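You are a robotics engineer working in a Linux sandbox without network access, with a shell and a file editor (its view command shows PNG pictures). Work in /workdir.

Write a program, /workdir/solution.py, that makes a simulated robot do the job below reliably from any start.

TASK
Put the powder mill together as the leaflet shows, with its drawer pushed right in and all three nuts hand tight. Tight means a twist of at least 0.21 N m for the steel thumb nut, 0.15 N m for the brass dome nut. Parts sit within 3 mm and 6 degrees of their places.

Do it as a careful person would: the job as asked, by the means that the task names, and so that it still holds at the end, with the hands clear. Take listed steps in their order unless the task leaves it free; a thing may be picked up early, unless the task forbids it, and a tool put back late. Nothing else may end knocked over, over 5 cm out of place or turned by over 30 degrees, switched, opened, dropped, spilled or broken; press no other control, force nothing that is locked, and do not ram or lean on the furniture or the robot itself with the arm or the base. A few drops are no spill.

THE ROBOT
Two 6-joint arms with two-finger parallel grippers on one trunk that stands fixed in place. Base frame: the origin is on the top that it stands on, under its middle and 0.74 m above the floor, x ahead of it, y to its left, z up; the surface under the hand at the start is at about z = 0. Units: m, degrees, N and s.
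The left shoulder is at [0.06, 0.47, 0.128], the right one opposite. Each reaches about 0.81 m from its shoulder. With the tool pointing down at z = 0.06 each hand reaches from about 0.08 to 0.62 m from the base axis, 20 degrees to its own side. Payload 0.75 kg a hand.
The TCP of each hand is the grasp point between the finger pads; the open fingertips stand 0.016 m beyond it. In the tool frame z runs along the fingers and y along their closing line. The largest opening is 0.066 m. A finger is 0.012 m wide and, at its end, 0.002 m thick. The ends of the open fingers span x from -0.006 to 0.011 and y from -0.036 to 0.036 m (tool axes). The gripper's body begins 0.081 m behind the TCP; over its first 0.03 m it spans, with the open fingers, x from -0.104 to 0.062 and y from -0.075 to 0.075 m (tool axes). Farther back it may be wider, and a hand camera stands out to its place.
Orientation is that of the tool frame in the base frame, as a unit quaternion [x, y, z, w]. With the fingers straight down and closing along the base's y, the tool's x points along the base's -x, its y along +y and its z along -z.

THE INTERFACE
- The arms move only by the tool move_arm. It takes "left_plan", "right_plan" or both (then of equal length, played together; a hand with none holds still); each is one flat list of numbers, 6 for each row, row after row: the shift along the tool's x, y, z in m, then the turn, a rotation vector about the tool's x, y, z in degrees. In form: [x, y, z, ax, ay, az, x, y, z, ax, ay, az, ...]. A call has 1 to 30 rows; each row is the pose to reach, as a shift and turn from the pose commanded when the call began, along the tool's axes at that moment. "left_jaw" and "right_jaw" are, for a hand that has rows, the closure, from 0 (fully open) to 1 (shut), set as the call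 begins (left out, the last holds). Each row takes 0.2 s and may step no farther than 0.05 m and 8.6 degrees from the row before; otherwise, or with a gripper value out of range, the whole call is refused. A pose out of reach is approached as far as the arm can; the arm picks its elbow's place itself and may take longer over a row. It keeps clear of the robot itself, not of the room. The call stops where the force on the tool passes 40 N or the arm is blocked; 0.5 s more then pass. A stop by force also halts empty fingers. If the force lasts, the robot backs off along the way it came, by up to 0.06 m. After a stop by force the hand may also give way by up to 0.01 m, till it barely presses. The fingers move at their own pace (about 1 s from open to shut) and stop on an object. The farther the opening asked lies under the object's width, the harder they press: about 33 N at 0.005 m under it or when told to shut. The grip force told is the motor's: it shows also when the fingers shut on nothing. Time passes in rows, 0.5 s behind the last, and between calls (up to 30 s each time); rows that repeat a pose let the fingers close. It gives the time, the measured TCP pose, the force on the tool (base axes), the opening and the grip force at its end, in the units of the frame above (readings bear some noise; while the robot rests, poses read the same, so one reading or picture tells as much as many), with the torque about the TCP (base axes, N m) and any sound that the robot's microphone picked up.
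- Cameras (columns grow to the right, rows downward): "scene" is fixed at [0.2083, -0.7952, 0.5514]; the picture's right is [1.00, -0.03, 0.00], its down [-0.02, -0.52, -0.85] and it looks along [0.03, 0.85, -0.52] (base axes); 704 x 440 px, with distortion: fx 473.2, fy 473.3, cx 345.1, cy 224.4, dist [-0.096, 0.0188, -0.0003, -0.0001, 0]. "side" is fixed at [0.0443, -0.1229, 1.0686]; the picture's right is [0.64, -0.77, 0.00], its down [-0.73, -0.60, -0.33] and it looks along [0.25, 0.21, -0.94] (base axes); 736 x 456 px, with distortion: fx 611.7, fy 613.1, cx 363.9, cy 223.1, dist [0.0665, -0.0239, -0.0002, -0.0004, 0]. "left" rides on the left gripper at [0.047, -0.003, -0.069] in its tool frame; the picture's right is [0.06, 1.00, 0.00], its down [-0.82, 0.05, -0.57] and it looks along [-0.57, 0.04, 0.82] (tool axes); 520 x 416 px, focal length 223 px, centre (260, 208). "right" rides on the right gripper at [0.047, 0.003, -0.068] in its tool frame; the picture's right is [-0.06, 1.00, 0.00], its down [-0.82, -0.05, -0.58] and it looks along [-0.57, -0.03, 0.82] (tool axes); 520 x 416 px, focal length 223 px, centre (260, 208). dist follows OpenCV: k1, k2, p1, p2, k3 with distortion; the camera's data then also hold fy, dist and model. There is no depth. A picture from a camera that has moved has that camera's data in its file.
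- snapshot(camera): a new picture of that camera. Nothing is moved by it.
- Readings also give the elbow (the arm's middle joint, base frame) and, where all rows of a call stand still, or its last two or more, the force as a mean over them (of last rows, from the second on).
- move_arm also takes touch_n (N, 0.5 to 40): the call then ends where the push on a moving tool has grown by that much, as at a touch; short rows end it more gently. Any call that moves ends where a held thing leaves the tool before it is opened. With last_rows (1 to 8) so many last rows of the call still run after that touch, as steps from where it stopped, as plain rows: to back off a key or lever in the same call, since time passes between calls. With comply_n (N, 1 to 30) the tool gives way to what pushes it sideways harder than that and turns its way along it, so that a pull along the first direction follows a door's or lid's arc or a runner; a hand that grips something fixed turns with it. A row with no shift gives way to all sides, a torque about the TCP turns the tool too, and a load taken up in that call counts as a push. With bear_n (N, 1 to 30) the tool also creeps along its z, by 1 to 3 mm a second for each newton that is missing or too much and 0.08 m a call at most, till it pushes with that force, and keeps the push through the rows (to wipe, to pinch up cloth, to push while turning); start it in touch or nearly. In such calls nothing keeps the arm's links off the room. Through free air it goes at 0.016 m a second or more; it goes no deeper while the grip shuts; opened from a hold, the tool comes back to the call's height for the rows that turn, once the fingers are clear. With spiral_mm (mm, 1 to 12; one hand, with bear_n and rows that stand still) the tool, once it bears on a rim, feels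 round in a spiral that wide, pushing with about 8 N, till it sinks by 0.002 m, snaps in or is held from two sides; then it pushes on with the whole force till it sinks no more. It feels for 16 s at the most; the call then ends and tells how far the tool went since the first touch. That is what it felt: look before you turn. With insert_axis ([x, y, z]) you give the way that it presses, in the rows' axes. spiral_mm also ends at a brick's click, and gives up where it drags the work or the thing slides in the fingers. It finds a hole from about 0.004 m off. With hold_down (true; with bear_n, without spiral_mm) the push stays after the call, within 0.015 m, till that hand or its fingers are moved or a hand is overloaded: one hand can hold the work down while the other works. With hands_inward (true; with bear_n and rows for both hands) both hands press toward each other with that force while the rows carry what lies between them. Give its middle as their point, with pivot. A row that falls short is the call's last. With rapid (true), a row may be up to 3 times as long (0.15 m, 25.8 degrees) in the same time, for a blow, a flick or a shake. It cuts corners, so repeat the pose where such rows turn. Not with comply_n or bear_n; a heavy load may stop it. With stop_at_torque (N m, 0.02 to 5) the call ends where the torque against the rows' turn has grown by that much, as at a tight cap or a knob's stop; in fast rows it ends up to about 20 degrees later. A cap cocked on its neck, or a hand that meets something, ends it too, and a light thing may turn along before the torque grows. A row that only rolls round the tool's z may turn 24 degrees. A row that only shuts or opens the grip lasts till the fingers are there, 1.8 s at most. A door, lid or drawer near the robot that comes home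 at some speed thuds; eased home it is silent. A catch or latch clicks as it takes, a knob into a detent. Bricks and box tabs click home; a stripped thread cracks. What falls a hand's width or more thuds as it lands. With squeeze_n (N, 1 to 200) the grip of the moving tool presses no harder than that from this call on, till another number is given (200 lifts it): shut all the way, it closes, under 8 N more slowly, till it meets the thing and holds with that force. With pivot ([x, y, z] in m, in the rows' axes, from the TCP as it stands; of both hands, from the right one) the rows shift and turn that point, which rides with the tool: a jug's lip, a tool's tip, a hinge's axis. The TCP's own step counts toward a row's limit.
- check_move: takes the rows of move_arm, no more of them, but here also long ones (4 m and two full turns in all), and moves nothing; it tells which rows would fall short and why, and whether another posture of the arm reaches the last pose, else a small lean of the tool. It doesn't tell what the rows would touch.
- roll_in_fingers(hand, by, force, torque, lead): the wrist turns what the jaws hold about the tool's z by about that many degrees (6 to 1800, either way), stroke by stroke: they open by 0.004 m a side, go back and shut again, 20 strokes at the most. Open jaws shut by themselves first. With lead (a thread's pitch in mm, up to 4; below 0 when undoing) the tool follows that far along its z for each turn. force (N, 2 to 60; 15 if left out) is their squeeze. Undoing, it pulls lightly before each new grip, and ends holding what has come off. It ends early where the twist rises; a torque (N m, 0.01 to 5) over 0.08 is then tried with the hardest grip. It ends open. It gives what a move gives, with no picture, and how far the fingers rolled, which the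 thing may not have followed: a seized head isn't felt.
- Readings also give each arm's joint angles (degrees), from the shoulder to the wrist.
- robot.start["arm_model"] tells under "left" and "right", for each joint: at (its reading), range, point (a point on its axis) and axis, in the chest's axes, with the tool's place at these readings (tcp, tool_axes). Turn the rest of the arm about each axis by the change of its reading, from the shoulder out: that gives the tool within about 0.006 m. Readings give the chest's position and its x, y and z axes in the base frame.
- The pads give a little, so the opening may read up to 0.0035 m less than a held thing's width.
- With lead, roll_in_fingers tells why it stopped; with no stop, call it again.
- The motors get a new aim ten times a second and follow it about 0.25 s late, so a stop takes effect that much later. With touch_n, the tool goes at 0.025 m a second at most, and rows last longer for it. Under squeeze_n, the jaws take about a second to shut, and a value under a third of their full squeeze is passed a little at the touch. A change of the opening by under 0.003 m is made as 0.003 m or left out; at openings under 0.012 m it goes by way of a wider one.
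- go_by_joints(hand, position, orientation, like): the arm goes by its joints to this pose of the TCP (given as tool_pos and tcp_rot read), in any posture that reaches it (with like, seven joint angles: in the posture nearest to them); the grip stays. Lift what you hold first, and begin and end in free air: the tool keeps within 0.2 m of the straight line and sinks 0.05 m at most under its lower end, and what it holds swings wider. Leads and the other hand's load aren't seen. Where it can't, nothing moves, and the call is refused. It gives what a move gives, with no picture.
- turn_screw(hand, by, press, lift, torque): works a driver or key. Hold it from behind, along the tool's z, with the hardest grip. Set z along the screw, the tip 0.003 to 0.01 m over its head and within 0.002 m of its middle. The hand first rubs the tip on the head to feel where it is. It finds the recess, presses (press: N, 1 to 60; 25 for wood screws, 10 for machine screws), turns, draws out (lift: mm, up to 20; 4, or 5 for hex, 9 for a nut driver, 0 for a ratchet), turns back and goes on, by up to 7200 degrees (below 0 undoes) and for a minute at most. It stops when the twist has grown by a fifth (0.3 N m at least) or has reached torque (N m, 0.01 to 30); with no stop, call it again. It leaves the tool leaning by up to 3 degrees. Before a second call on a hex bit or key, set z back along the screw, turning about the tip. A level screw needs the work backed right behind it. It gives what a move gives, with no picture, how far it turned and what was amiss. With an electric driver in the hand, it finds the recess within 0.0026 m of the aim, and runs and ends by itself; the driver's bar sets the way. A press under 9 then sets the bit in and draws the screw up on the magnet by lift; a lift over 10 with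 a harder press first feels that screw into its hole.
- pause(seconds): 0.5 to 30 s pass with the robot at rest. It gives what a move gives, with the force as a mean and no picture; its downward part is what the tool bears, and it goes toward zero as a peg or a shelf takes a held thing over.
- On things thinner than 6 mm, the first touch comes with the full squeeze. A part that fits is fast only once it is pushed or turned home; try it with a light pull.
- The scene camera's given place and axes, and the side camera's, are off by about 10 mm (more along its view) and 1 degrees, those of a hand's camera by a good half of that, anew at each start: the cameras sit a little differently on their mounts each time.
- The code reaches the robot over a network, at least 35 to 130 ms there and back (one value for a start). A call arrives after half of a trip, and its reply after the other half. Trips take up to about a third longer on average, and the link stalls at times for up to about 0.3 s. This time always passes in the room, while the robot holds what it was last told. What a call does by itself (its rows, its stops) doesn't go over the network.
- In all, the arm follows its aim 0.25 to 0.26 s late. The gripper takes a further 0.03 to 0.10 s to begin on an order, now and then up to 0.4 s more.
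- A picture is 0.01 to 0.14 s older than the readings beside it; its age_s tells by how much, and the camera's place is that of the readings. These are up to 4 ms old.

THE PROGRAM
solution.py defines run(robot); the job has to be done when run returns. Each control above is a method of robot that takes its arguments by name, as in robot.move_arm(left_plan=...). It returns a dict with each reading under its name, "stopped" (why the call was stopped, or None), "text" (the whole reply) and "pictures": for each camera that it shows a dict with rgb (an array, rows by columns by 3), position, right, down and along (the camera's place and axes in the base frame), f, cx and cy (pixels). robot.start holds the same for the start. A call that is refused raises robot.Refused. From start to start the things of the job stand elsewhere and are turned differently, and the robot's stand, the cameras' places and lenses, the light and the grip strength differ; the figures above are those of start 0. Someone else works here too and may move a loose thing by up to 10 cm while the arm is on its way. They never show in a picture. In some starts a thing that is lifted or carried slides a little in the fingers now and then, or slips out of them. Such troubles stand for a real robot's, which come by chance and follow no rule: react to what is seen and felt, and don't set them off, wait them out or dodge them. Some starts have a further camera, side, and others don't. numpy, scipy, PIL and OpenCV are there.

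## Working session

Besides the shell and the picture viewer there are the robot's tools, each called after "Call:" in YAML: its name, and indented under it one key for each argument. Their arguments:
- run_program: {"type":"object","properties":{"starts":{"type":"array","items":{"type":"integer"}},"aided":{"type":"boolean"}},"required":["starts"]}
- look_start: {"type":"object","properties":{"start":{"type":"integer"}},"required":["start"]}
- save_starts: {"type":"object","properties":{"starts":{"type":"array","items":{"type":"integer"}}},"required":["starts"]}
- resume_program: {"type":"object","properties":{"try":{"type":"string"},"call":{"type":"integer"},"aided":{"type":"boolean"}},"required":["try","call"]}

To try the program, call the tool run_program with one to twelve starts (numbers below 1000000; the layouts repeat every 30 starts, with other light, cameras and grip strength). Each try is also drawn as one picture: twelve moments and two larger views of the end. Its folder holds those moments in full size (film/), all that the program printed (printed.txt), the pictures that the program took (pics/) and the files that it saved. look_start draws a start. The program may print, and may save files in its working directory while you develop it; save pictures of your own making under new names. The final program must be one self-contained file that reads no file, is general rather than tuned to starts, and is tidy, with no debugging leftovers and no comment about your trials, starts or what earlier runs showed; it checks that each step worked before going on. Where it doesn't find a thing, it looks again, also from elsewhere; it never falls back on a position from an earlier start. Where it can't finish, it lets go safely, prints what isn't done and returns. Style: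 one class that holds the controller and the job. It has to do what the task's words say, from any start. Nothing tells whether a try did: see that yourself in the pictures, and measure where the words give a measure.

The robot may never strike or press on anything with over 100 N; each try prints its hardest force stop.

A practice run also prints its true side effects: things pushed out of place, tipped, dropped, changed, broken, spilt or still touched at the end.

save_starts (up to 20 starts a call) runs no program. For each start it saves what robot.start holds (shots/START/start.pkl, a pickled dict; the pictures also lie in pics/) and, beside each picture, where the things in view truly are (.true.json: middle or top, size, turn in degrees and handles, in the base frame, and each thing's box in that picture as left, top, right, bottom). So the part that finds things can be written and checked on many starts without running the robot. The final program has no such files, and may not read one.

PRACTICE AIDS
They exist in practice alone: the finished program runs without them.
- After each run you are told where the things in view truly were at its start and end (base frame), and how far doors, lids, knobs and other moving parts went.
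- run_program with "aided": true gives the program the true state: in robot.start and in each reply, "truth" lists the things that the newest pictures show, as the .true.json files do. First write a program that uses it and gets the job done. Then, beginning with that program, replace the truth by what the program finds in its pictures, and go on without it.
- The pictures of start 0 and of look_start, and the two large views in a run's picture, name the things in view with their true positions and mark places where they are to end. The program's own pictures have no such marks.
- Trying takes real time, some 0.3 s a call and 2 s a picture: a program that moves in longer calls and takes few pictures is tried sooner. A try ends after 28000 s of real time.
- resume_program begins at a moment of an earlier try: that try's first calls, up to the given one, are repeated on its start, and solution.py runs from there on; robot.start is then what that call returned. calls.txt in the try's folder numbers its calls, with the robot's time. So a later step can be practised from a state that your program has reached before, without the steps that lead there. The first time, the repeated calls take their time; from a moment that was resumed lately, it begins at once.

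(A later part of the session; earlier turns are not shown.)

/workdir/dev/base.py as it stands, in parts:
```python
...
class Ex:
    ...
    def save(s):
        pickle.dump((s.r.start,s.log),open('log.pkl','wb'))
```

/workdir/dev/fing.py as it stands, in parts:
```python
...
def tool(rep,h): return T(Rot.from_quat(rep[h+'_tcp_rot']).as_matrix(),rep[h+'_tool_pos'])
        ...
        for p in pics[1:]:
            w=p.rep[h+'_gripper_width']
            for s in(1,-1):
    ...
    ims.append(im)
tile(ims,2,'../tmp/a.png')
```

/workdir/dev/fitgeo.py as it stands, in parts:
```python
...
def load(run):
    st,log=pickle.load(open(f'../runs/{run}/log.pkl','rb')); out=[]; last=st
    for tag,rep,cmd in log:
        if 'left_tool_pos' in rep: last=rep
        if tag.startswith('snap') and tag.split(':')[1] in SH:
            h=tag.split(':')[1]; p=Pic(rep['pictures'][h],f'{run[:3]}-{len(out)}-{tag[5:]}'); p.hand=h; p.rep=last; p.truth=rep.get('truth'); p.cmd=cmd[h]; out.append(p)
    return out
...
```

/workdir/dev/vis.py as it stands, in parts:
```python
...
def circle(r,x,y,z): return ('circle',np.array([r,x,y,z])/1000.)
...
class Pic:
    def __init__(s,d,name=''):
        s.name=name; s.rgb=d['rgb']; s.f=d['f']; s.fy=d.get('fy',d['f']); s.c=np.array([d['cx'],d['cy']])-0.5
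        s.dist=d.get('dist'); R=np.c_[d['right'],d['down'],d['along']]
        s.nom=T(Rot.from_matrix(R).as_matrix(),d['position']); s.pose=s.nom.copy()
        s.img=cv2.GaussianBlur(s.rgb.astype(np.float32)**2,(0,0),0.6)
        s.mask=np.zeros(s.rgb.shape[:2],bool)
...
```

```bash
mkdir -p /workdir/src; cd /workdir/src; cat > 10_head.py <<'E'
"""Puts the powder mill together with two arms and their hand cameras.

One Kalman filter holds the errors of both arms, the mounts of their cameras and the pose of
every thing. It is fed by fitting the edges of known shapes to the pictures; the mill, which is
screwed to the bench, serves as the calibration target. Grasps and paths are chosen against a
height map of the bench. Lengths are in metres and angles in degrees; shapes are drawn in mm.
"""
import itertools
from types import SimpleNamespace as Record

import cv2
import numpy as np
from scipy.ndimage import gaussian_filter1d
from scipy.spatial.transform import Rotation

MM = 0.001


# ---------------------------------------------------------------------------- poses

def shift(x=0.0, y=0.0, z=0.0):
    pose = np.eye(4)
    pose[:3, 3] = x, y, z
    return pose


def turn(axis, degrees):
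    """A rotation about the axis 'x', 'y' or 'z'."""
    i, j = {'x': (1, 2), 'y': (2, 0), 'z': (0, 1)}[axis]
    pose = np.eye(4)
    pose[i, i] = pose[j, j] = np.cos(np.radians(degrees))
    pose[j, i] = np.sin(np.radians(degrees))
    pose[i, j] = -pose[j, i]
    return pose


def twist(vector):
    """The pose for a shift and a rotation vector."""
    pose = shift(*vector[:3])
    pose[:3, :3] = cv2.Rodrigues(np.radians(vector[3:]))[0]
    return pose


def untwist(pose):
    return np.r_[pose[:3, 3], Rotation.from_matrix(pose[:3, :3]).as_rotvec(degrees=True)]


def inverse(pose):
    return np.linalg.inv(pose)


def apply(pose, points):
    return points @ pose[:3, :3].T + pose[:3, 3]


def heading(pose):
    """The direction of a pose's x axis on the bench."""
    return np.degrees(np.arctan2(pose[1, 0], pose[0, 0]))


def tilt(pose):
    """The angle between a pose's z axis and the vertical."""
    return np.degrees(np.arccos(np.clip(pose[2, 2], -1, 1)))


def spread(x, y, z, about_x, about_y, about_z):
    """The covariance of a pose, from deviations in mm and degrees."""
    return np.diag([x * MM, y * MM, z * MM, about_x, about_y, about_z]) ** 2


# ---------------------------------------------------------------------------- the arms

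SIDES = {'left': 1, 'right': -1}
SHOULDER = np.array([0.06, 0.47, 0.128])
UPPER_ARM = np.array([0.06, 0.0, 0.3])
FOREARM = 0.3
HAND = 0.1997
JOINT_RANGE = np.array([[-171, 171], [-100, 66], [22, 174], [-170, 170], [-100, 122], [-170, 170]])
JOINT_PLAY = np.array([0.15, 1.05, 0.35, 0.27, 0.27, 0.22])
OPENING = 0.066
FINGERTIP = 0.016
DOWN = turn('y', 180)


def shoulder(side):
    return SHOULDER * [1, side, 1]


def arm_links(side, joints):
    """The poses of the elbow, the wrist and the TCP."""
    waist, lift, bend, swivel, pitch, roll = joints
    elbow = (shift(*shoulder(side)) @ turn('z', -side * waist) @ turn('y', lift)
             @ shift(*UPPER_ARM) @ turn('y', bend))
    wrist = elbow @ shift(z=FOREARM) @ turn('z', -side * swivel) @ turn('y', pitch)
    return elbow, wrist, wrist @ turn('z', -side * roll) @ shift(z=HAND)


def arm_joints(side, tool):
    """The joint angles for a pose of the TCP, or None where it is too far away."""
    x, y, z = tool[:3, 3] - HAND * tool[:3, 2] - shoulder(side)
    upper, crook = np.linalg.norm(UPPER_ARM), np.arctan2(UPPER_ARM[0], UPPER_ARM[2])
    cosine = (x * x + y * y + z * z - upper ** 2 - FOREARM ** 2) / (2 * upper * FOREARM)
    if abs(cosine) > 1:
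        return None
    fold = np.arccos(cosine)
    inner = np.arctan2(FOREARM * np.sin(fold), upper + FOREARM * cosine)
    waist, lift, bend = np.degrees(
        [np.arctan2(y, x), np.arctan2(np.hypot(x, y), z) - inner - crook, fold + crook])
    rest = (turn('z', waist) @ turn('y', lift + bend)).T @ tool
    swivel, roll = np.degrees([np.arctan2(rest[1, 2], rest[0, 2]),
                               np.arctan2(rest[2, 1], -rest[2, 0])])
    return np.array([-side * waist, lift, bend, -side * swivel, tilt(rest), -side * roll])


def in_range(joints):
    return joints is not None and bool(
        np.all((joints > JOINT_RANGE[:, 0]) & (joints < JOINT_RANGE[:, 1])))

E
cat > 20_shapes.py <<'E'

# ---------------------------------------------------------------------------- shapes

EDGE_STEP = 0.8 * MM
SKIN_STEP = 1.5 * MM


def between(start, end, step):
    """Evenly spaced points from start to end, and the step from each to the next."""
    count = max(2, round(np.linalg.norm(end - start) / step))
    stride = (end - start) / count
    return start + np.outer(np.arange(count) + 0.5, stride), np.tile(stride, (count, 1))


def around(radius, z, step):
    """The same for a circle about the z axis."""
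    count = max(8, round(2 * np.pi * radius / step))
    angle = np.arange(count) * 2 * np.pi / count
    x, y = radius * np.cos(angle), radius * np.sin(angle)
    return np.c_[x, y, np.full(count, z)], np.c_[-y, x, np.zeros(count)] * 2 * np.pi / count


def line(*corners):
    """Edges on a surface, such as the rim of a recess."""
    corners = np.array(corners, float) * MM
    return Record(kind='mark', edges=[between(a, b, EDGE_STEP) for a, b in zip(corners, corners[1:])],
                  skin=[])


def loop(*corners):
    return line(*corners, corners[0])


def hole(radius, x, y, z):
    points, strides = around(radius * MM, z * MM, EDGE_STEP)
    return Record(kind='mark', edges=[(points + [x * MM, y * MM, 0], strides)], skin=[])


def block(x, y, z):
    """A box, given by its extent along each axis."""
    low, high = np.array([x, y, z], float).T * MM
    corners = np.array(list(itertools.product(x, y, z))) * MM
    edges = [between(a, b, EDGE_STEP) for a, b in itertools.combinations(corners, 2)
             if np.count_nonzero(a - b) == 1]
    axes = [np.linspace(a, b, int((b - a) / SKIN_STEP) + 2) for a, b in zip(low, high)]
    grid = np.stack(np.meshgrid(*axes), -1).reshape(-1, 3)
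    skin = grid[((grid == low) | (grid == high)).any(1)]
    return Record(kind='block', low=low, high=high, edges=edges, skin=[skin])


def lathe(*rows, at=np.eye(4)):
    """A turned body, given from below as rows of height, outer radius and bore radius."""
    rows = np.array(rows, float) * MM
    outside, inside = rows[:, [0, 1]], rows[::-1, [0, 2]]
    profile = np.vstack([outside, inside])
    profile = profile[np.any(profile != np.roll(profile, 1, 0), 1)]
    edges, skin = [], []
    for before, here, after in zip(np.roll(profile, 1, 0), profile, np.roll(profile, -1, 0)):
        a, b = here - before, after - here
        if here[1] > 0 and a @ b < 0.85 * np.linalg.norm(a) * np.linalg.norm(b):
            points, strides = around(here[1], here[0], EDGE_STEP)
            edges.append((apply(at, points), strides @ at[:3, :3].T))
        skin += [apply(at, around(radius, z, SKIN_STEP)[0])
                 for z, radius in [here, *between(here, after, SKIN_STEP)[0]]]
    widest = rows[:, 1].max()
    return Record(kind='lathe', rows=rows, at=at, edges=edges, skin=skin,
                  low=np.array([-widest, -widest, rows[0, 0]]),
                  high=np.array([widest, widest, rows[-1, 0]]))


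def shape(*pieces):
    points, strides = (np.vstack(part) for part in zip(*(e for p in pieces for e in p.edges)))
    return Record(solids=[p for p in pieces if p.kind != 'mark'], points=points, strides=strides,
                  skin=np.vstack([np.empty((0, 3))] + [s for p in pieces for s in p.skin]))


def contour(solid, eye):
    """The edges along which a turned body curves away from the eye."""
    x, y, height = apply(inverse(solid.at), eye)
    for (z0, r0, _), (z1, r1, _) in zip(solid.rows, solid.rows[1:]):
        if z1 - z0 < MM:
            continue
        cosine = (r0 + (r1 - r0) * (height - z0) / (z1 - z0)) / (np.hypot(x, y) + 1e-9)
        for sign in (1, -1) if abs(cosine) < 1 else ():
            angle = np.arctan2(y, x) + sign * np.arccos(cosine)
            ends = [[r * np.cos(angle), r * np.sin(angle), z] for r, z in ((r0, z0), (r1, z1))]
            yield between(*apply(solid.at, np.array(ends)), EDGE_STEP)


def hidden(body, points, eye):
    """Which points lie behind a shape; all in the shape's own frame."""
    skin = 0.2 * MM
    result = np.zeros(len(points), bool)
    for solid in body.solids:
        start, end = points, eye
        if solid.kind == 'lathe':
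            start, end = apply(inverse(solid.at), points), apply(inverse(solid.at), eye)
        ray = end - start + 1e-12
        near, far = (solid.low + skin - start) / ray, (solid.high - skin - start) / ray
        enter = np.maximum(np.minimum(near, far).max(1), 0)
        leave = np.minimum(np.maximum(near, far).min(1), 1)
        hit = enter < leave
        if solid.kind == 'lathe' and hit.any():
            along = np.linspace(enter[hit], leave[hit], 30, axis=1)
            probe = start[hit, None] + along[..., None] * ray[hit, None]
            radius = np.hypot(probe[..., 0], probe[..., 1])
            heights = solid.rows[:, 0] + 1e-7 * np.arange(len(solid.rows))
            outer, bore = (np.interp(probe[..., 2], heights, solid.rows[:, k]) for k in (1, 2))
            hit[hit] = ((radius < outer - skin) & ((radius > bore + skin) | (bore <= 0))).any(1)
        result |= hit
    return result


POST = 52
ALONG_X = turn('y', 90)
SHAPES = {
    'mill': shape(
        block((-105, 60), (-70, 70), (0, 7.7)),
        block((-54, 55), (-64, 64), (43, 61.8)),
        lathe((61.8, 31, 23.5), (70, 31, 23.5)),
        hole(4.1, 0, 0, 61.8), hole(2.7, 12.5, 0, 61.8), hole(2.7, -12.5, 0, 61.8),
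        *(piece for s in (1, -1) for piece in (
            block((-52, 52), sorted((32 * s, 60.5 * s)), (7.7, 43)),
            lathe((61.8, 6, 0), (132.5, 6, 0), (132.5, 3.9, 0), (156.5, 3.9, 0),
                  at=shift(y=s * POST * MM)),
            line((-12.3, 70 * s, 2), (-12.3, 92.3 * s, 2), (12.3, 92.3 * s, 2), (12.3, 70 * s, 2))))),
    'stand': shape(block((-20, 20), (-20, 20), (0, 20))),
    'drawer': shape(
        block((-43.6, 43.6), (-28, 28), (0, 33)),
        loop((-40.2, -24.6, 33), (40.2, -24.6, 33), (40.2, 24.6, 33), (-40.2, 24.6, 33)),
        lathe((-61, 8.8, 0), (-54, 8.8, 0), (-54, 3.5, 0), (-43.6, 3.5, 0),
              at=shift(z=18.6 * MM) @ ALONG_X)),
    'ring burr': shape(lathe((0, 23, 13.3), (22, 23, 17.6))),
    'spindle': shape(
        lathe((0, 3.7, 0), (13, 3.7, 0), (13, 11.7, 0), (35, 7.1, 0), (35, 6, 0), (110, 6, 0),
              (110, 5, 0), (127.4, 5, 0), (127.4, 3, 0), (141, 3, 0))),
    'hopper': shape(lathe((0, 26.6, 23.8), (14, 26.6, 23.8), (36, 43, 39.8), (54, 43, 39.8))),
    'bridge bar': shape(
        block((-67, 67), (-11, 11), (0, 12)),
        hole(6.5, 0, 0, 12), hole(4.5, POST, 0, 12), hole(4.5, -POST, 0, 12)),
    'thumb nut': shape(lathe((0, 14, 3.9), (14, 14, 3.9))),
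    'collar': shape(lathe((0, 12, 6.1), (18, 12, 6.1))),
    'crank': shape(
        block((-8, 84), (-11, 11), (0, 8.5)),
        lathe((8.5, 11, 5.3), (18, 11, 5.3)),
        lathe((8.5, 7.5, 0), (20, 10.9, 0), (38, 10.9, 0), (44, 6.5, 0), at=shift(x=74.7 * MM))),
    'dome nut': shape(
        lathe((0, 12.5, 0), (12, 12.5, 0), (12, 9.8, 0), (16.2, 8.9, 0), (19.7, 6.3, 0),
              (21.4, 3.4, 0), (22, 0, 0))),
}

E
cat > 30_vision.py <<'E'

# ---------------------------------------------------------------------------- pictures

def camera_pose(shot):
    pose = shift(*shot['position'])
    pose[:3, :3] = Rotation.from_matrix(np.c_[shot['right'], shot['down'], shot['along']]).as_matrix()
    return pose


def develop(shot):
    """A picture with its light and its field of edge directions, sharp and blurred."""
    light = cv2.GaussianBlur(shot['rgb'].astype(np.float32) ** 2, (0, 0), 0.6)
    smooth = cv2.GaussianBlur(np.sqrt(light), (0, 0), 0.7)
    dx, dy = cv2.Sobel(smooth, -1, 1, 0) / 8, cv2.Sobel(smooth, -1, 0, 1) / 8
    field = np.dstack([(dx * dx - dy * dy).sum(2), (2 * dx * dy).sum(2)])
    field /= (dx * dx + dy * dy).sum(2, keepdims=True) + 40
    return Record(rgb=shot['rgb'], light=light, field=field,
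                  coarse=cv2.GaussianBlur(field, (0, 0), 1.8), focal=shot['f'],
                  centre=np.array([shot['cx'], shot['cy']]) - 0.5,
                  free=np.ones(light.shape[:2], np.uint8))


def project(picture, points):
    """Pixels of points in the camera's frame."""
    return points[..., :2] / np.maximum(points[..., 2:], 0.002) * picture.focal + picture.centre


def sample(image, pixels, mode=cv2.INTER_LINEAR):
    """The image at a table of pixels; zero outside it."""
    return cv2.remap(image, pixels.astype(np.float32), None, mode)


def visible_edges(picture, body, pose, others=()):
    """Points on a shape's edges that the camera sees, and their normals in the picture.

    The poses of the shape and of the others that may hide it are in the camera's frame.
    """
    eye = inverse(pose)[:3, 3]
    edges = [(body.points, body.strides)]
    edges += [edge for s in body.solids if s.kind == 'lathe' for edge in contour(s, eye)]
    points, strides = (np.vstack(part) for part in zip(*edges))
    seen = apply(pose, points)
    pixels = project(picture, seen)
    step = project(picture, apply(pose, points + strides)) - pixels
    length = np.linalg.norm(step, axis=1)
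    height, width = picture.free.shape
    good = (seen[:, 2] > 0.02) & np.all((pixels > 4) & (pixels < [width - 5, height - 5]), 1)
    good &= length * seen[:, 2] > 0.25 * EDGE_STEP * picture.focal
    good &= np.diff(np.cumsum(length * good) // 2.5, prepend=-1) > 0
    index = np.flatnonzero(good)
    column, row = pixels[index].round().astype(int).T
    index = index[picture.free[row, column] > 0]
    for other, place in [(body, pose), *others]:
        back = inverse(place)
        index = index[~hidden(other, apply(back, seen[index]), back[:3, 3])]
    return points[index], step[index][:, ::-1] * [-1, 1] / length[index, None]


def edge_slopes(picture, pose, points):
    """How the points' pixels move with each of the six coordinates of a twist of the pose."""
    steps = np.diag([MM] * 3 + [0.5] * 3) * 0.01
    pixels = project(picture, apply(pose, points))
    return np.stack([(project(picture, apply(pose @ twist(step), points)) - pixels) / step.sum()
                     for step in steps], -1)


def edge_agreement(picture, field, pose, twists, points, normals):
    """For each twist of the pose: how well the picture's edges run along the shape's, -1 to 1."""
    turns = Rotation.from_rotvec(twists[:, 3:], degrees=True).as_matrix()
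    moved = points @ turns.transpose(0, 2, 1) + twists[:, None, :3]
    wanted = np.c_[normals[:, 0] ** 2 - normals[:, 1] ** 2, 2 * normals[:, 0] * normals[:, 1]]
    return (sample(field, project(picture, apply(pose, moved))) * wanted).sum(2).mean(1)


def search_pose(picture, pose, doubt, points, normals, random):
    """The twist, within the covariance doubt, that best lays the edges on the picture."""
    few = slice(None, None, 1 + len(points) // 160)
    points, normals = points[few], normals[few]
    slopes = edge_slopes(picture, pose, points)
    gain = np.einsum('nij,nik->jk', slopes, slopes) / len(points)
    values, axes = np.linalg.eigh(doubt)
    root = axes * np.sqrt(np.maximum(values, 0))
    pixels, mixes = np.linalg.eigh(root.T @ gain @ root)
    root, pixels = root @ mixes, np.sqrt(np.maximum(pixels, 1e-9))
    count = int(np.clip(np.prod(1 + 1.5 * pixels) * 8, 200, 6000))
    tries = 1.3 * random.standard_normal((count, 6)) * np.minimum(pixels, 1)
    tries[0] = 0
    for field, scatter in ((picture.coarse, 2.0), (picture.coarse, 1.0), (picture.field, 0.5),
                           (picture.field, 0.0)):
        score = edge_agreement(picture, field, pose, tries @ root.T, points, normals)
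        best = tries[np.argsort(0.004 * (tries ** 2).sum(1) - score)[:15]]
        noise = random.standard_normal((20, 15, 6)) * np.minimum(scatter / pixels, pixels).clip(0, 0.6)
        tries = np.vstack([best, (best + noise).reshape(-1, 6)])
    return root @ best[0]


def nearest_edges(picture, pixels, normals, reach):
    """The distance along each normal to the best edge within reach, and how clear that is."""
    along = np.arange(-reach - 1, reach + 1.25, 0.5)
    rays = pixels[:, None] + along[:, None] * normals[:, None]
    across = (normals[:, ::-1] * [1, -1])[:, None]
    light = sum(sample(picture.light, rays + k * across) for k in (-1.2, 0, 1.2)) / 3
    level = np.sqrt(gaussian_filter1d(light.mean(2), 8, axis=1, mode='nearest'))[:, 1:-1]
    slope = np.linalg.norm(light[:, 2:] - light[:, :-2], axis=2) / (2 * level + 20)
    left, middle, right = slope[:, :-2], slope[:, 1:-1], slope[:, 2:]
    along = along[2:-2]
    merit = ((middle >= left) & (middle > right) & (middle > 3)) * np.sqrt(np.minimum(middle, 40))
    merit = merit * np.exp(-0.5 * (along / (0.6 * reach)) ** 2)
    peak = np.arange(len(pixels)), merit.argmax(1)
    bend = np.minimum(left[peak] - 2 * middle[peak] + right[peak], -1e-6)
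    offset = along[peak[1]] + np.clip(0.25 * (left[peak] - right[peak]) / bend, -0.5, 0.5)
    return offset, (merit[peak] > 0) * np.minimum(middle[peak] / 15, 1)


def edge_evidence(picture, pose, points, normals, reach):
    """What the picture says about a twist of the pose, as information matrix and vector."""
    offset, weight = nearest_edges(picture, project(picture, apply(pose, points)), normals, reach)
    rows = np.einsum('ni,nij->nj', normals, edge_slopes(picture, pose, points))
    weight = weight / (1 + (offset / (0.35 * reach)) ** 2) / (1 + len(points) / 100) / 0.6 ** 2
    return rows.T * weight @ rows, rows.T * weight @ offset

E
cat > /workdir/dev/lib.py <<'E'
"""loads the library part of the program into this namespace"""
import glob as _g
for _f in sorted(_g.glob('/workdir/src/[123]*.py')): exec(compile(open(_f).read(),_f,'exec'))
import pickle, json, sys, time
from PIL import Image
np.set_printoptions(linewidth=200,suppress=True,precision=2)
def tile(ims,cols,out):
    h=max(i.shape[0] for i in ims);w=max(i.shape[1] for i in ims)
    M=np.zeros((h*((len(ims)+cols-1)//cols),w*cols,3),np.uint8)
    for k,i in enumerate(ims): M[(k//cols)*h:(k//cols)*h+i.shape[0],(k%cols)*w:(k%cols)*w+i.shape[1]]=i
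    Image.fromarray(M).save(out)
def dots(im,uv,scale,col=(0,255,255),r=8):
    for u in uv: cv2.circle(im,tuple(((u+.5)*scale*16-8).round().astype(int)),r,col,-1,cv2.LINE_AA,4)
def toolpose(rep,h):
    M=shift(*rep[h+'_tool_pos']); M[:3,:3]=Rotation.from_quat(rep[h+'_tcp_rot']).as_matrix(); return M
E
cd /workdir/dev; time python -c "
from lib import *
for k,s in SHAPES.items(): print(k,len(s.points),len(s.skin))
d=pickle.load(open('../shots/2/start.pkl','rb'))
for h,s in SIDES.items():
    q=arm_joints(s,toolpose(d,h)); print(q,d[h+'_joint angles'],untwist(inverse(arm_links(s,q)[2])@toolpose(d,h)))
"
```

```text
mill 5936 60764
stand 500 2972
drawer 1398 9700
ring burr 604 3531
spindle 426 3714
hopper 2094 12758
bridge bar 961 4592
thumb nut 282 1349
collar 284 1368
crank 1064 5160
dome nut 273 1401
[ -0.12  -3.22  83.67  -0.   100.24  -0.12] [-0.1, -3.1, 0.0, 83.5, 0.0, 100.3, -0.2] [ 0.  0.  0. -0. -0.  0.]
[ 17.11  -3.05  82.85  -0.2  100.74  16.96] [17.0, -2.9, 0.0, 82.6, -0.1, 100.9, 17.0] [-0.  0.  0. -0. -0.  0.]
real	0m0.579s
user	0m0.623s
sys	0m0.064s
```

```bash
cd /workdir/dev; cat > fing2.py <<'E'
from lib import *
from scipy.optimize import least_squares
rng=np.random.default_rng(0)
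P=[]
for st in range(30):
    d=pickle.load(open(f'../shots/{st}/start.pkl','rb'))
    for h in SIDES:
        p=develop(d['pictures'][h]); p.X0=inverse(toolpose(d,h))@camera_pose(d['pictures'][h]); p.ws=[(p,d[h+'_gripper_width'])]; p.name=f'{st}{h[0]}'; p.known=None; P.append(p)
st,log=pickle.load(open('../runs/007_start2/log.pkl','rb'))
p=P[5]; p.known=np.array([-1.25e-3,6.01e-3,18.71e-3,-.26,.02,.09])
for tag,rep,cmd in log:
    if 'left_tool_pos' in rep: last=rep
    if tag.startswith('snap') and last['right_gripper_width']>.01: p.ws.append((develop(rep['pictures']['right']),last['right_gripper_width']))
P[4].known=np.array([2e-3,-3e-3,5.5e-3,0,0,0])
L=dict(far=[(-1.6,0.06,13),(-17.3,4.5,-30)],nearout=[(7.5,2,13),(17.8,15.8,-25)],notchn=[(3.3,1.4,-5),(8.7,4.05,-25)],notchf=[(1,9,-8),(-7.8,19.6,-30)],notchfi=[(2.1,1.9,-5),(-7.35,4.5,-30)],tip=[(-.5,0,16),(6,0,16)])
names=list(L); V0=np.array([L[n] for n in names],float)
free=np.zeros(V0.shape,bool); free[:,:,:2]=True; free[-1]=[[0,1,1],[0,1,1]]
def pts(V,w,n=24):
    t=(np.arange(n)[:,None]+.5)/n; A=V[:,None,0]+t*(V[:,None,1]-V[:,None,0]); D=np.repeat((V[:,1]-V[:,0])[:,None],n,1); A=A+[0,w*500,0]
    keep=np.ones(A.shape[:2],bool); keep[-1]=np.arange(n)%6==3
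    A,D=A[keep],D[keep]; I=np.nonzero(keep)[0]
    return np.vstack([A,A*[1,-1,1]])*MM,np.vstack([D,D*[1,-1,1]])*MM,np.r_[I,I]
def edges(p,V,X,w):
    A,D,I=pts(V,w); uv=project(p,apply(inverse(X),A)); t=project(p,apply(inverse(X),A+.01*D))-uv; t/=np.linalg.norm(t,axis=1)[:,None]
    return A,uv,t[:,::-1]*[-1,1],(uv[:,0]>4)&(uv[:,0]<515)&(uv[:,1]<411),I
S=spread(6,6,12,.8,.8,.8); V=V0.copy()
def gam(p): return develop(dict(rgb=(255*(p.rgb/255.)**.6).astype(np.uint8),f=p.focal,cx=260,cy=208))
for it in range(4):
    for p in P:
        w=p.ws[0][1]; A,uv,n,ok,I=edges(p,V,p.X0,w); ok&=np.isin(I,(0,1,2,3,5))
        if it<3:
            Ac=apply(inverse(p.X0),A[ok]); best=None
            for k in range(3):
                v=search_pose(p,np.eye(4),S,Ac,n[ok],rng); s=edge_agreement(p,p.field,np.eye(4),v[None],Ac,n[ok])[0]
                if best is None or s>best[0]: best=(s,v)
            p.score=best[0]; p.v=untwist(inverse(twist(best[1])))
    for reach in (4,3,2):
        D=[]
        for p in P:
            d=[]
            for q,w in p.ws:
                A,uv,n,ok,I=edges(q,V,p.X0@twist(p.v),w); off,wt=nearest_edges(q,uv,n,reach); d.append((w,uv+off[:,None]*n,n,wt*ok/(1+(off/(.4*reach))**2),I,off))
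            D.append(d)
        def res(p,d,V,v):
            Xi=inverse(p.X0@twist(v)); pr=v/np.sqrt(np.diag(S)) if p.known is None else (v-p.known)/[7e-4,7e-4,7e-4,.5,.5,.5]
            return np.concatenate([((project(p,apply(Xi,pts(V,w)[0]))-u)*n).sum(1)*np.sqrt(wt) for w,u,n,wt,I,_ in d]+[pr])
        for gn in range(2):
            nv=free.sum(); H=np.eye(nv+6*len(P))*0; g=np.zeros(len(H)); H[:nv,:nv]+=np.eye(nv)*.02; g[:nv]-=.02*(V-V0)[free]
            for k,(p,d) in enumerate(zip(P,D)):
                r=res(p,d,V,p.v); J=[]
                for j in range(nv):
                    W=V.copy(); e=np.zeros(nv); e[j]=.01; W[free]+=e; J.append((res(p,d,W,p.v)-r)/.01)
                for j in range(6):
                    e=np.zeros(6); e[j]=1e-5 if j<3 else 1e-3; J.append((res(p,d,V,p.v+e)-r)/e[j])
                J=np.array(J); ix=np.r_[:nv,nv+6*k+np.arange(6)]; H[np.ix_(ix,ix)]+=J@J.T; g[ix]-=J@r
            dx=np.linalg.solve(H,g); V[free]+=dx[:nv]
            for k,p in enumerate(P): p.v=p.v+dx[nv+6*k:nv+6*k+6]
    for k,nm in enumerate(names):
        o=np.concatenate([x[5][(x[4]==k)&(x[3]>0)] for d in D for x in d]); print(nm,V[k].ravel(),len(o),np.median(np.abs(o)).round(2))
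    vs=np.array([p.v for p in P])*[1000,1000,1000,1,1,1]; print('mean',vs.mean(0),'sd',vs.std(0),'score',np.sort([p.score for p in P])[[0,1,2,5,30]],vs[4],vs[5],flush=True)
C=np.linalg.inv(H); print('sd lines',np.sqrt(np.diag(C))[:nv]); print('sd pose',np.sqrt(np.diag(np.linalg.inv(H[nv:nv+6,nv:nv+6])))*[1000,1000,1000,1,1,1])
ims=[]
for p in sorted(P,key=lambda p:p.score)[:3]+[min(P,key=lambda p:p.v[2]),max(P,key=lambda p:p.v[2]),P[1]]:
    im=(255*(p.rgb/255.)**.5).astype(np.uint8); dots(im,edges(p,V,p.X0@twist(p.v),p.ws[0][1])[1],1,r=12); ims.append(im[100:]); print(p.name,p.v*[1000,1000,1000,1,1,1])
tile(ims,3,'../tmp/a.png'); pickle.dump((V,{p.name:p.v for p in P}),open('../tmp/fing.pkl','wb'))
E
time python fing2.py
```

```text
far [ -1.98   0.31  13.   -17.29   4.47 -30.  ] 3064 0.13
nearout [  7.1    9.95  13.    17.07  19.26 -25.  ] 2737 0.19
notchn [  2.84   2.53  -5.     7.14   4.08 -25.  ] 2910 0.2
notchf [  1.3    8.42  -8.    -8.53  20.11 -30.  ] 2308 0.22
notchfi [  1.6    2.16  -5.    -7.38   4.6  -30.  ] 2631 0.11
tip [-0.5  -0.1  15.11  6.   -0.06 15.13] 511 0.15
mean [ 0.19  0.33 -0.65 -0.02  0.02  0.02] sd [3.32 3.5  7.17 0.41 0.4  0.35] score [0.49 0.51 0.52 0.53 0.58] [ 1.99 -3.5   5.92  0.31  0.42 -0.19] [-1.12  6.3  18.34  0.17 -0.24  0.52]
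far [ -2.06   0.26  13.   -17.38   4.43 -30.  ] 3064 0.08
nearout [  9.16   3.08  13.    16.83  19.49 -25.  ] 2999 0.07
notchn [  2.82   2.35  -5.     7.04   4.   -25.  ] 2909 0.16
notchf [  1.08   8.43  -8.    -8.03  19.44 -30.  ] 2310 0.23
notchfi [  1.42   2.15  -5.    -7.54   4.6  -30.  ] 2632 0.08
tip [-0.5  -0.13 15.08  6.   -0.03 15.25] 512 0.07
mean [ 0.2   0.45 -0.49 -0.    0.01  0.02] sd [3.49 3.6  7.19 0.3  0.4  0.37] score [0.64 0.66 0.67 0.69 0.77] [ 1.92 -3.43  6.02  0.22  0.45 -0.2 ] [-1.08  6.05 18.31 -0.41 -0.23  0.63]
far [ -2.05   0.25  13.   -17.4    4.44 -30.  ] 3065 0.08
nearout [  9.17   3.07  13.    16.82  19.51 -25.  ] 2999 0.07
notchn [  2.83   2.35  -5.     7.02   4.02 -25.  ] 2907 0.17
notchf [  1.1    8.4   -8.    -8.05  19.46 -30.  ] 2321 0.24
notchfi [  1.42   2.15  -5.    -7.55   4.6  -30.  ] 2627 0.07
tip [-0.5  -0.13 15.09  6.   -0.02 15.27] 512 0.06
mean [ 0.2   0.44 -0.48 -0.    0.01  0.02] sd [3.49 3.6  7.19 0.3  0.4  0.37] score [0.67 0.67 0.68 0.7  0.77] [ 1.93 -3.44  6.03  0.22  0.45 -0.2 ] [-1.07  6.05 18.32 -0.41 -0.23  0.63]
far [ -2.05   0.25  13.   -17.41   4.44 -30.  ] 3066 0.08
nearout [  9.16   3.07  13.    16.82  19.5  -25.  ] 3000 0.08
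notchn [  2.83   2.35  -5.     7.03   4.01 -25.  ] 2907 0.17
notchf [  1.1    8.4   -8.    -8.05  19.45 -30.  ] 2323 0.23
notchfi [  1.42   2.15  -5.    -7.56   4.61 -30.  ] 2627 0.08
tip [-0.5  -0.13 15.08  6.   -0.03 15.27] 512 0.06
mean [ 0.2   0.45 -0.48 -0.    0.01  0.02] sd [3.5  3.6  7.19 0.3  0.4  0.37] score [0.67 0.67 0.68 0.7  0.77] [ 1.93 -3.45  6.03  0.21  0.44 -0.2 ] [-1.07  6.06 18.31 -0.41 -0.23  0.63]
sd lines [0.53 0.12 0.5  0.1  0.47 0.37 0.44 0.31 0.46 0.12 0.45 0.12 0.56 0.39 0.53 0.33 0.5  0.1  0.5  0.1  0.22 0.71 0.2  0.68]
sd pose [0.38 0.27 0.16 0.19 0.22 0.07]
5r [ 9.08 -4.44  3.61 -0.49  0.51  0.42]
24r [ 1.72 -7.74 -6.3   0.73 -0.36  0.21]
29r [ 3.53 -3.73  5.16 -0.1   0.61 -0.43]
21r [  2.83   2.51 -21.59  -0.29  -0.41   1.06]
2r [-1.07  6.06 18.31 -0.41 -0.23  0.63]
0r [-1.5   5.91  0.37 -0.4   0.46  0.52]
real	0m32.699s
user	0m31.284s
sys	0m2.850s
```

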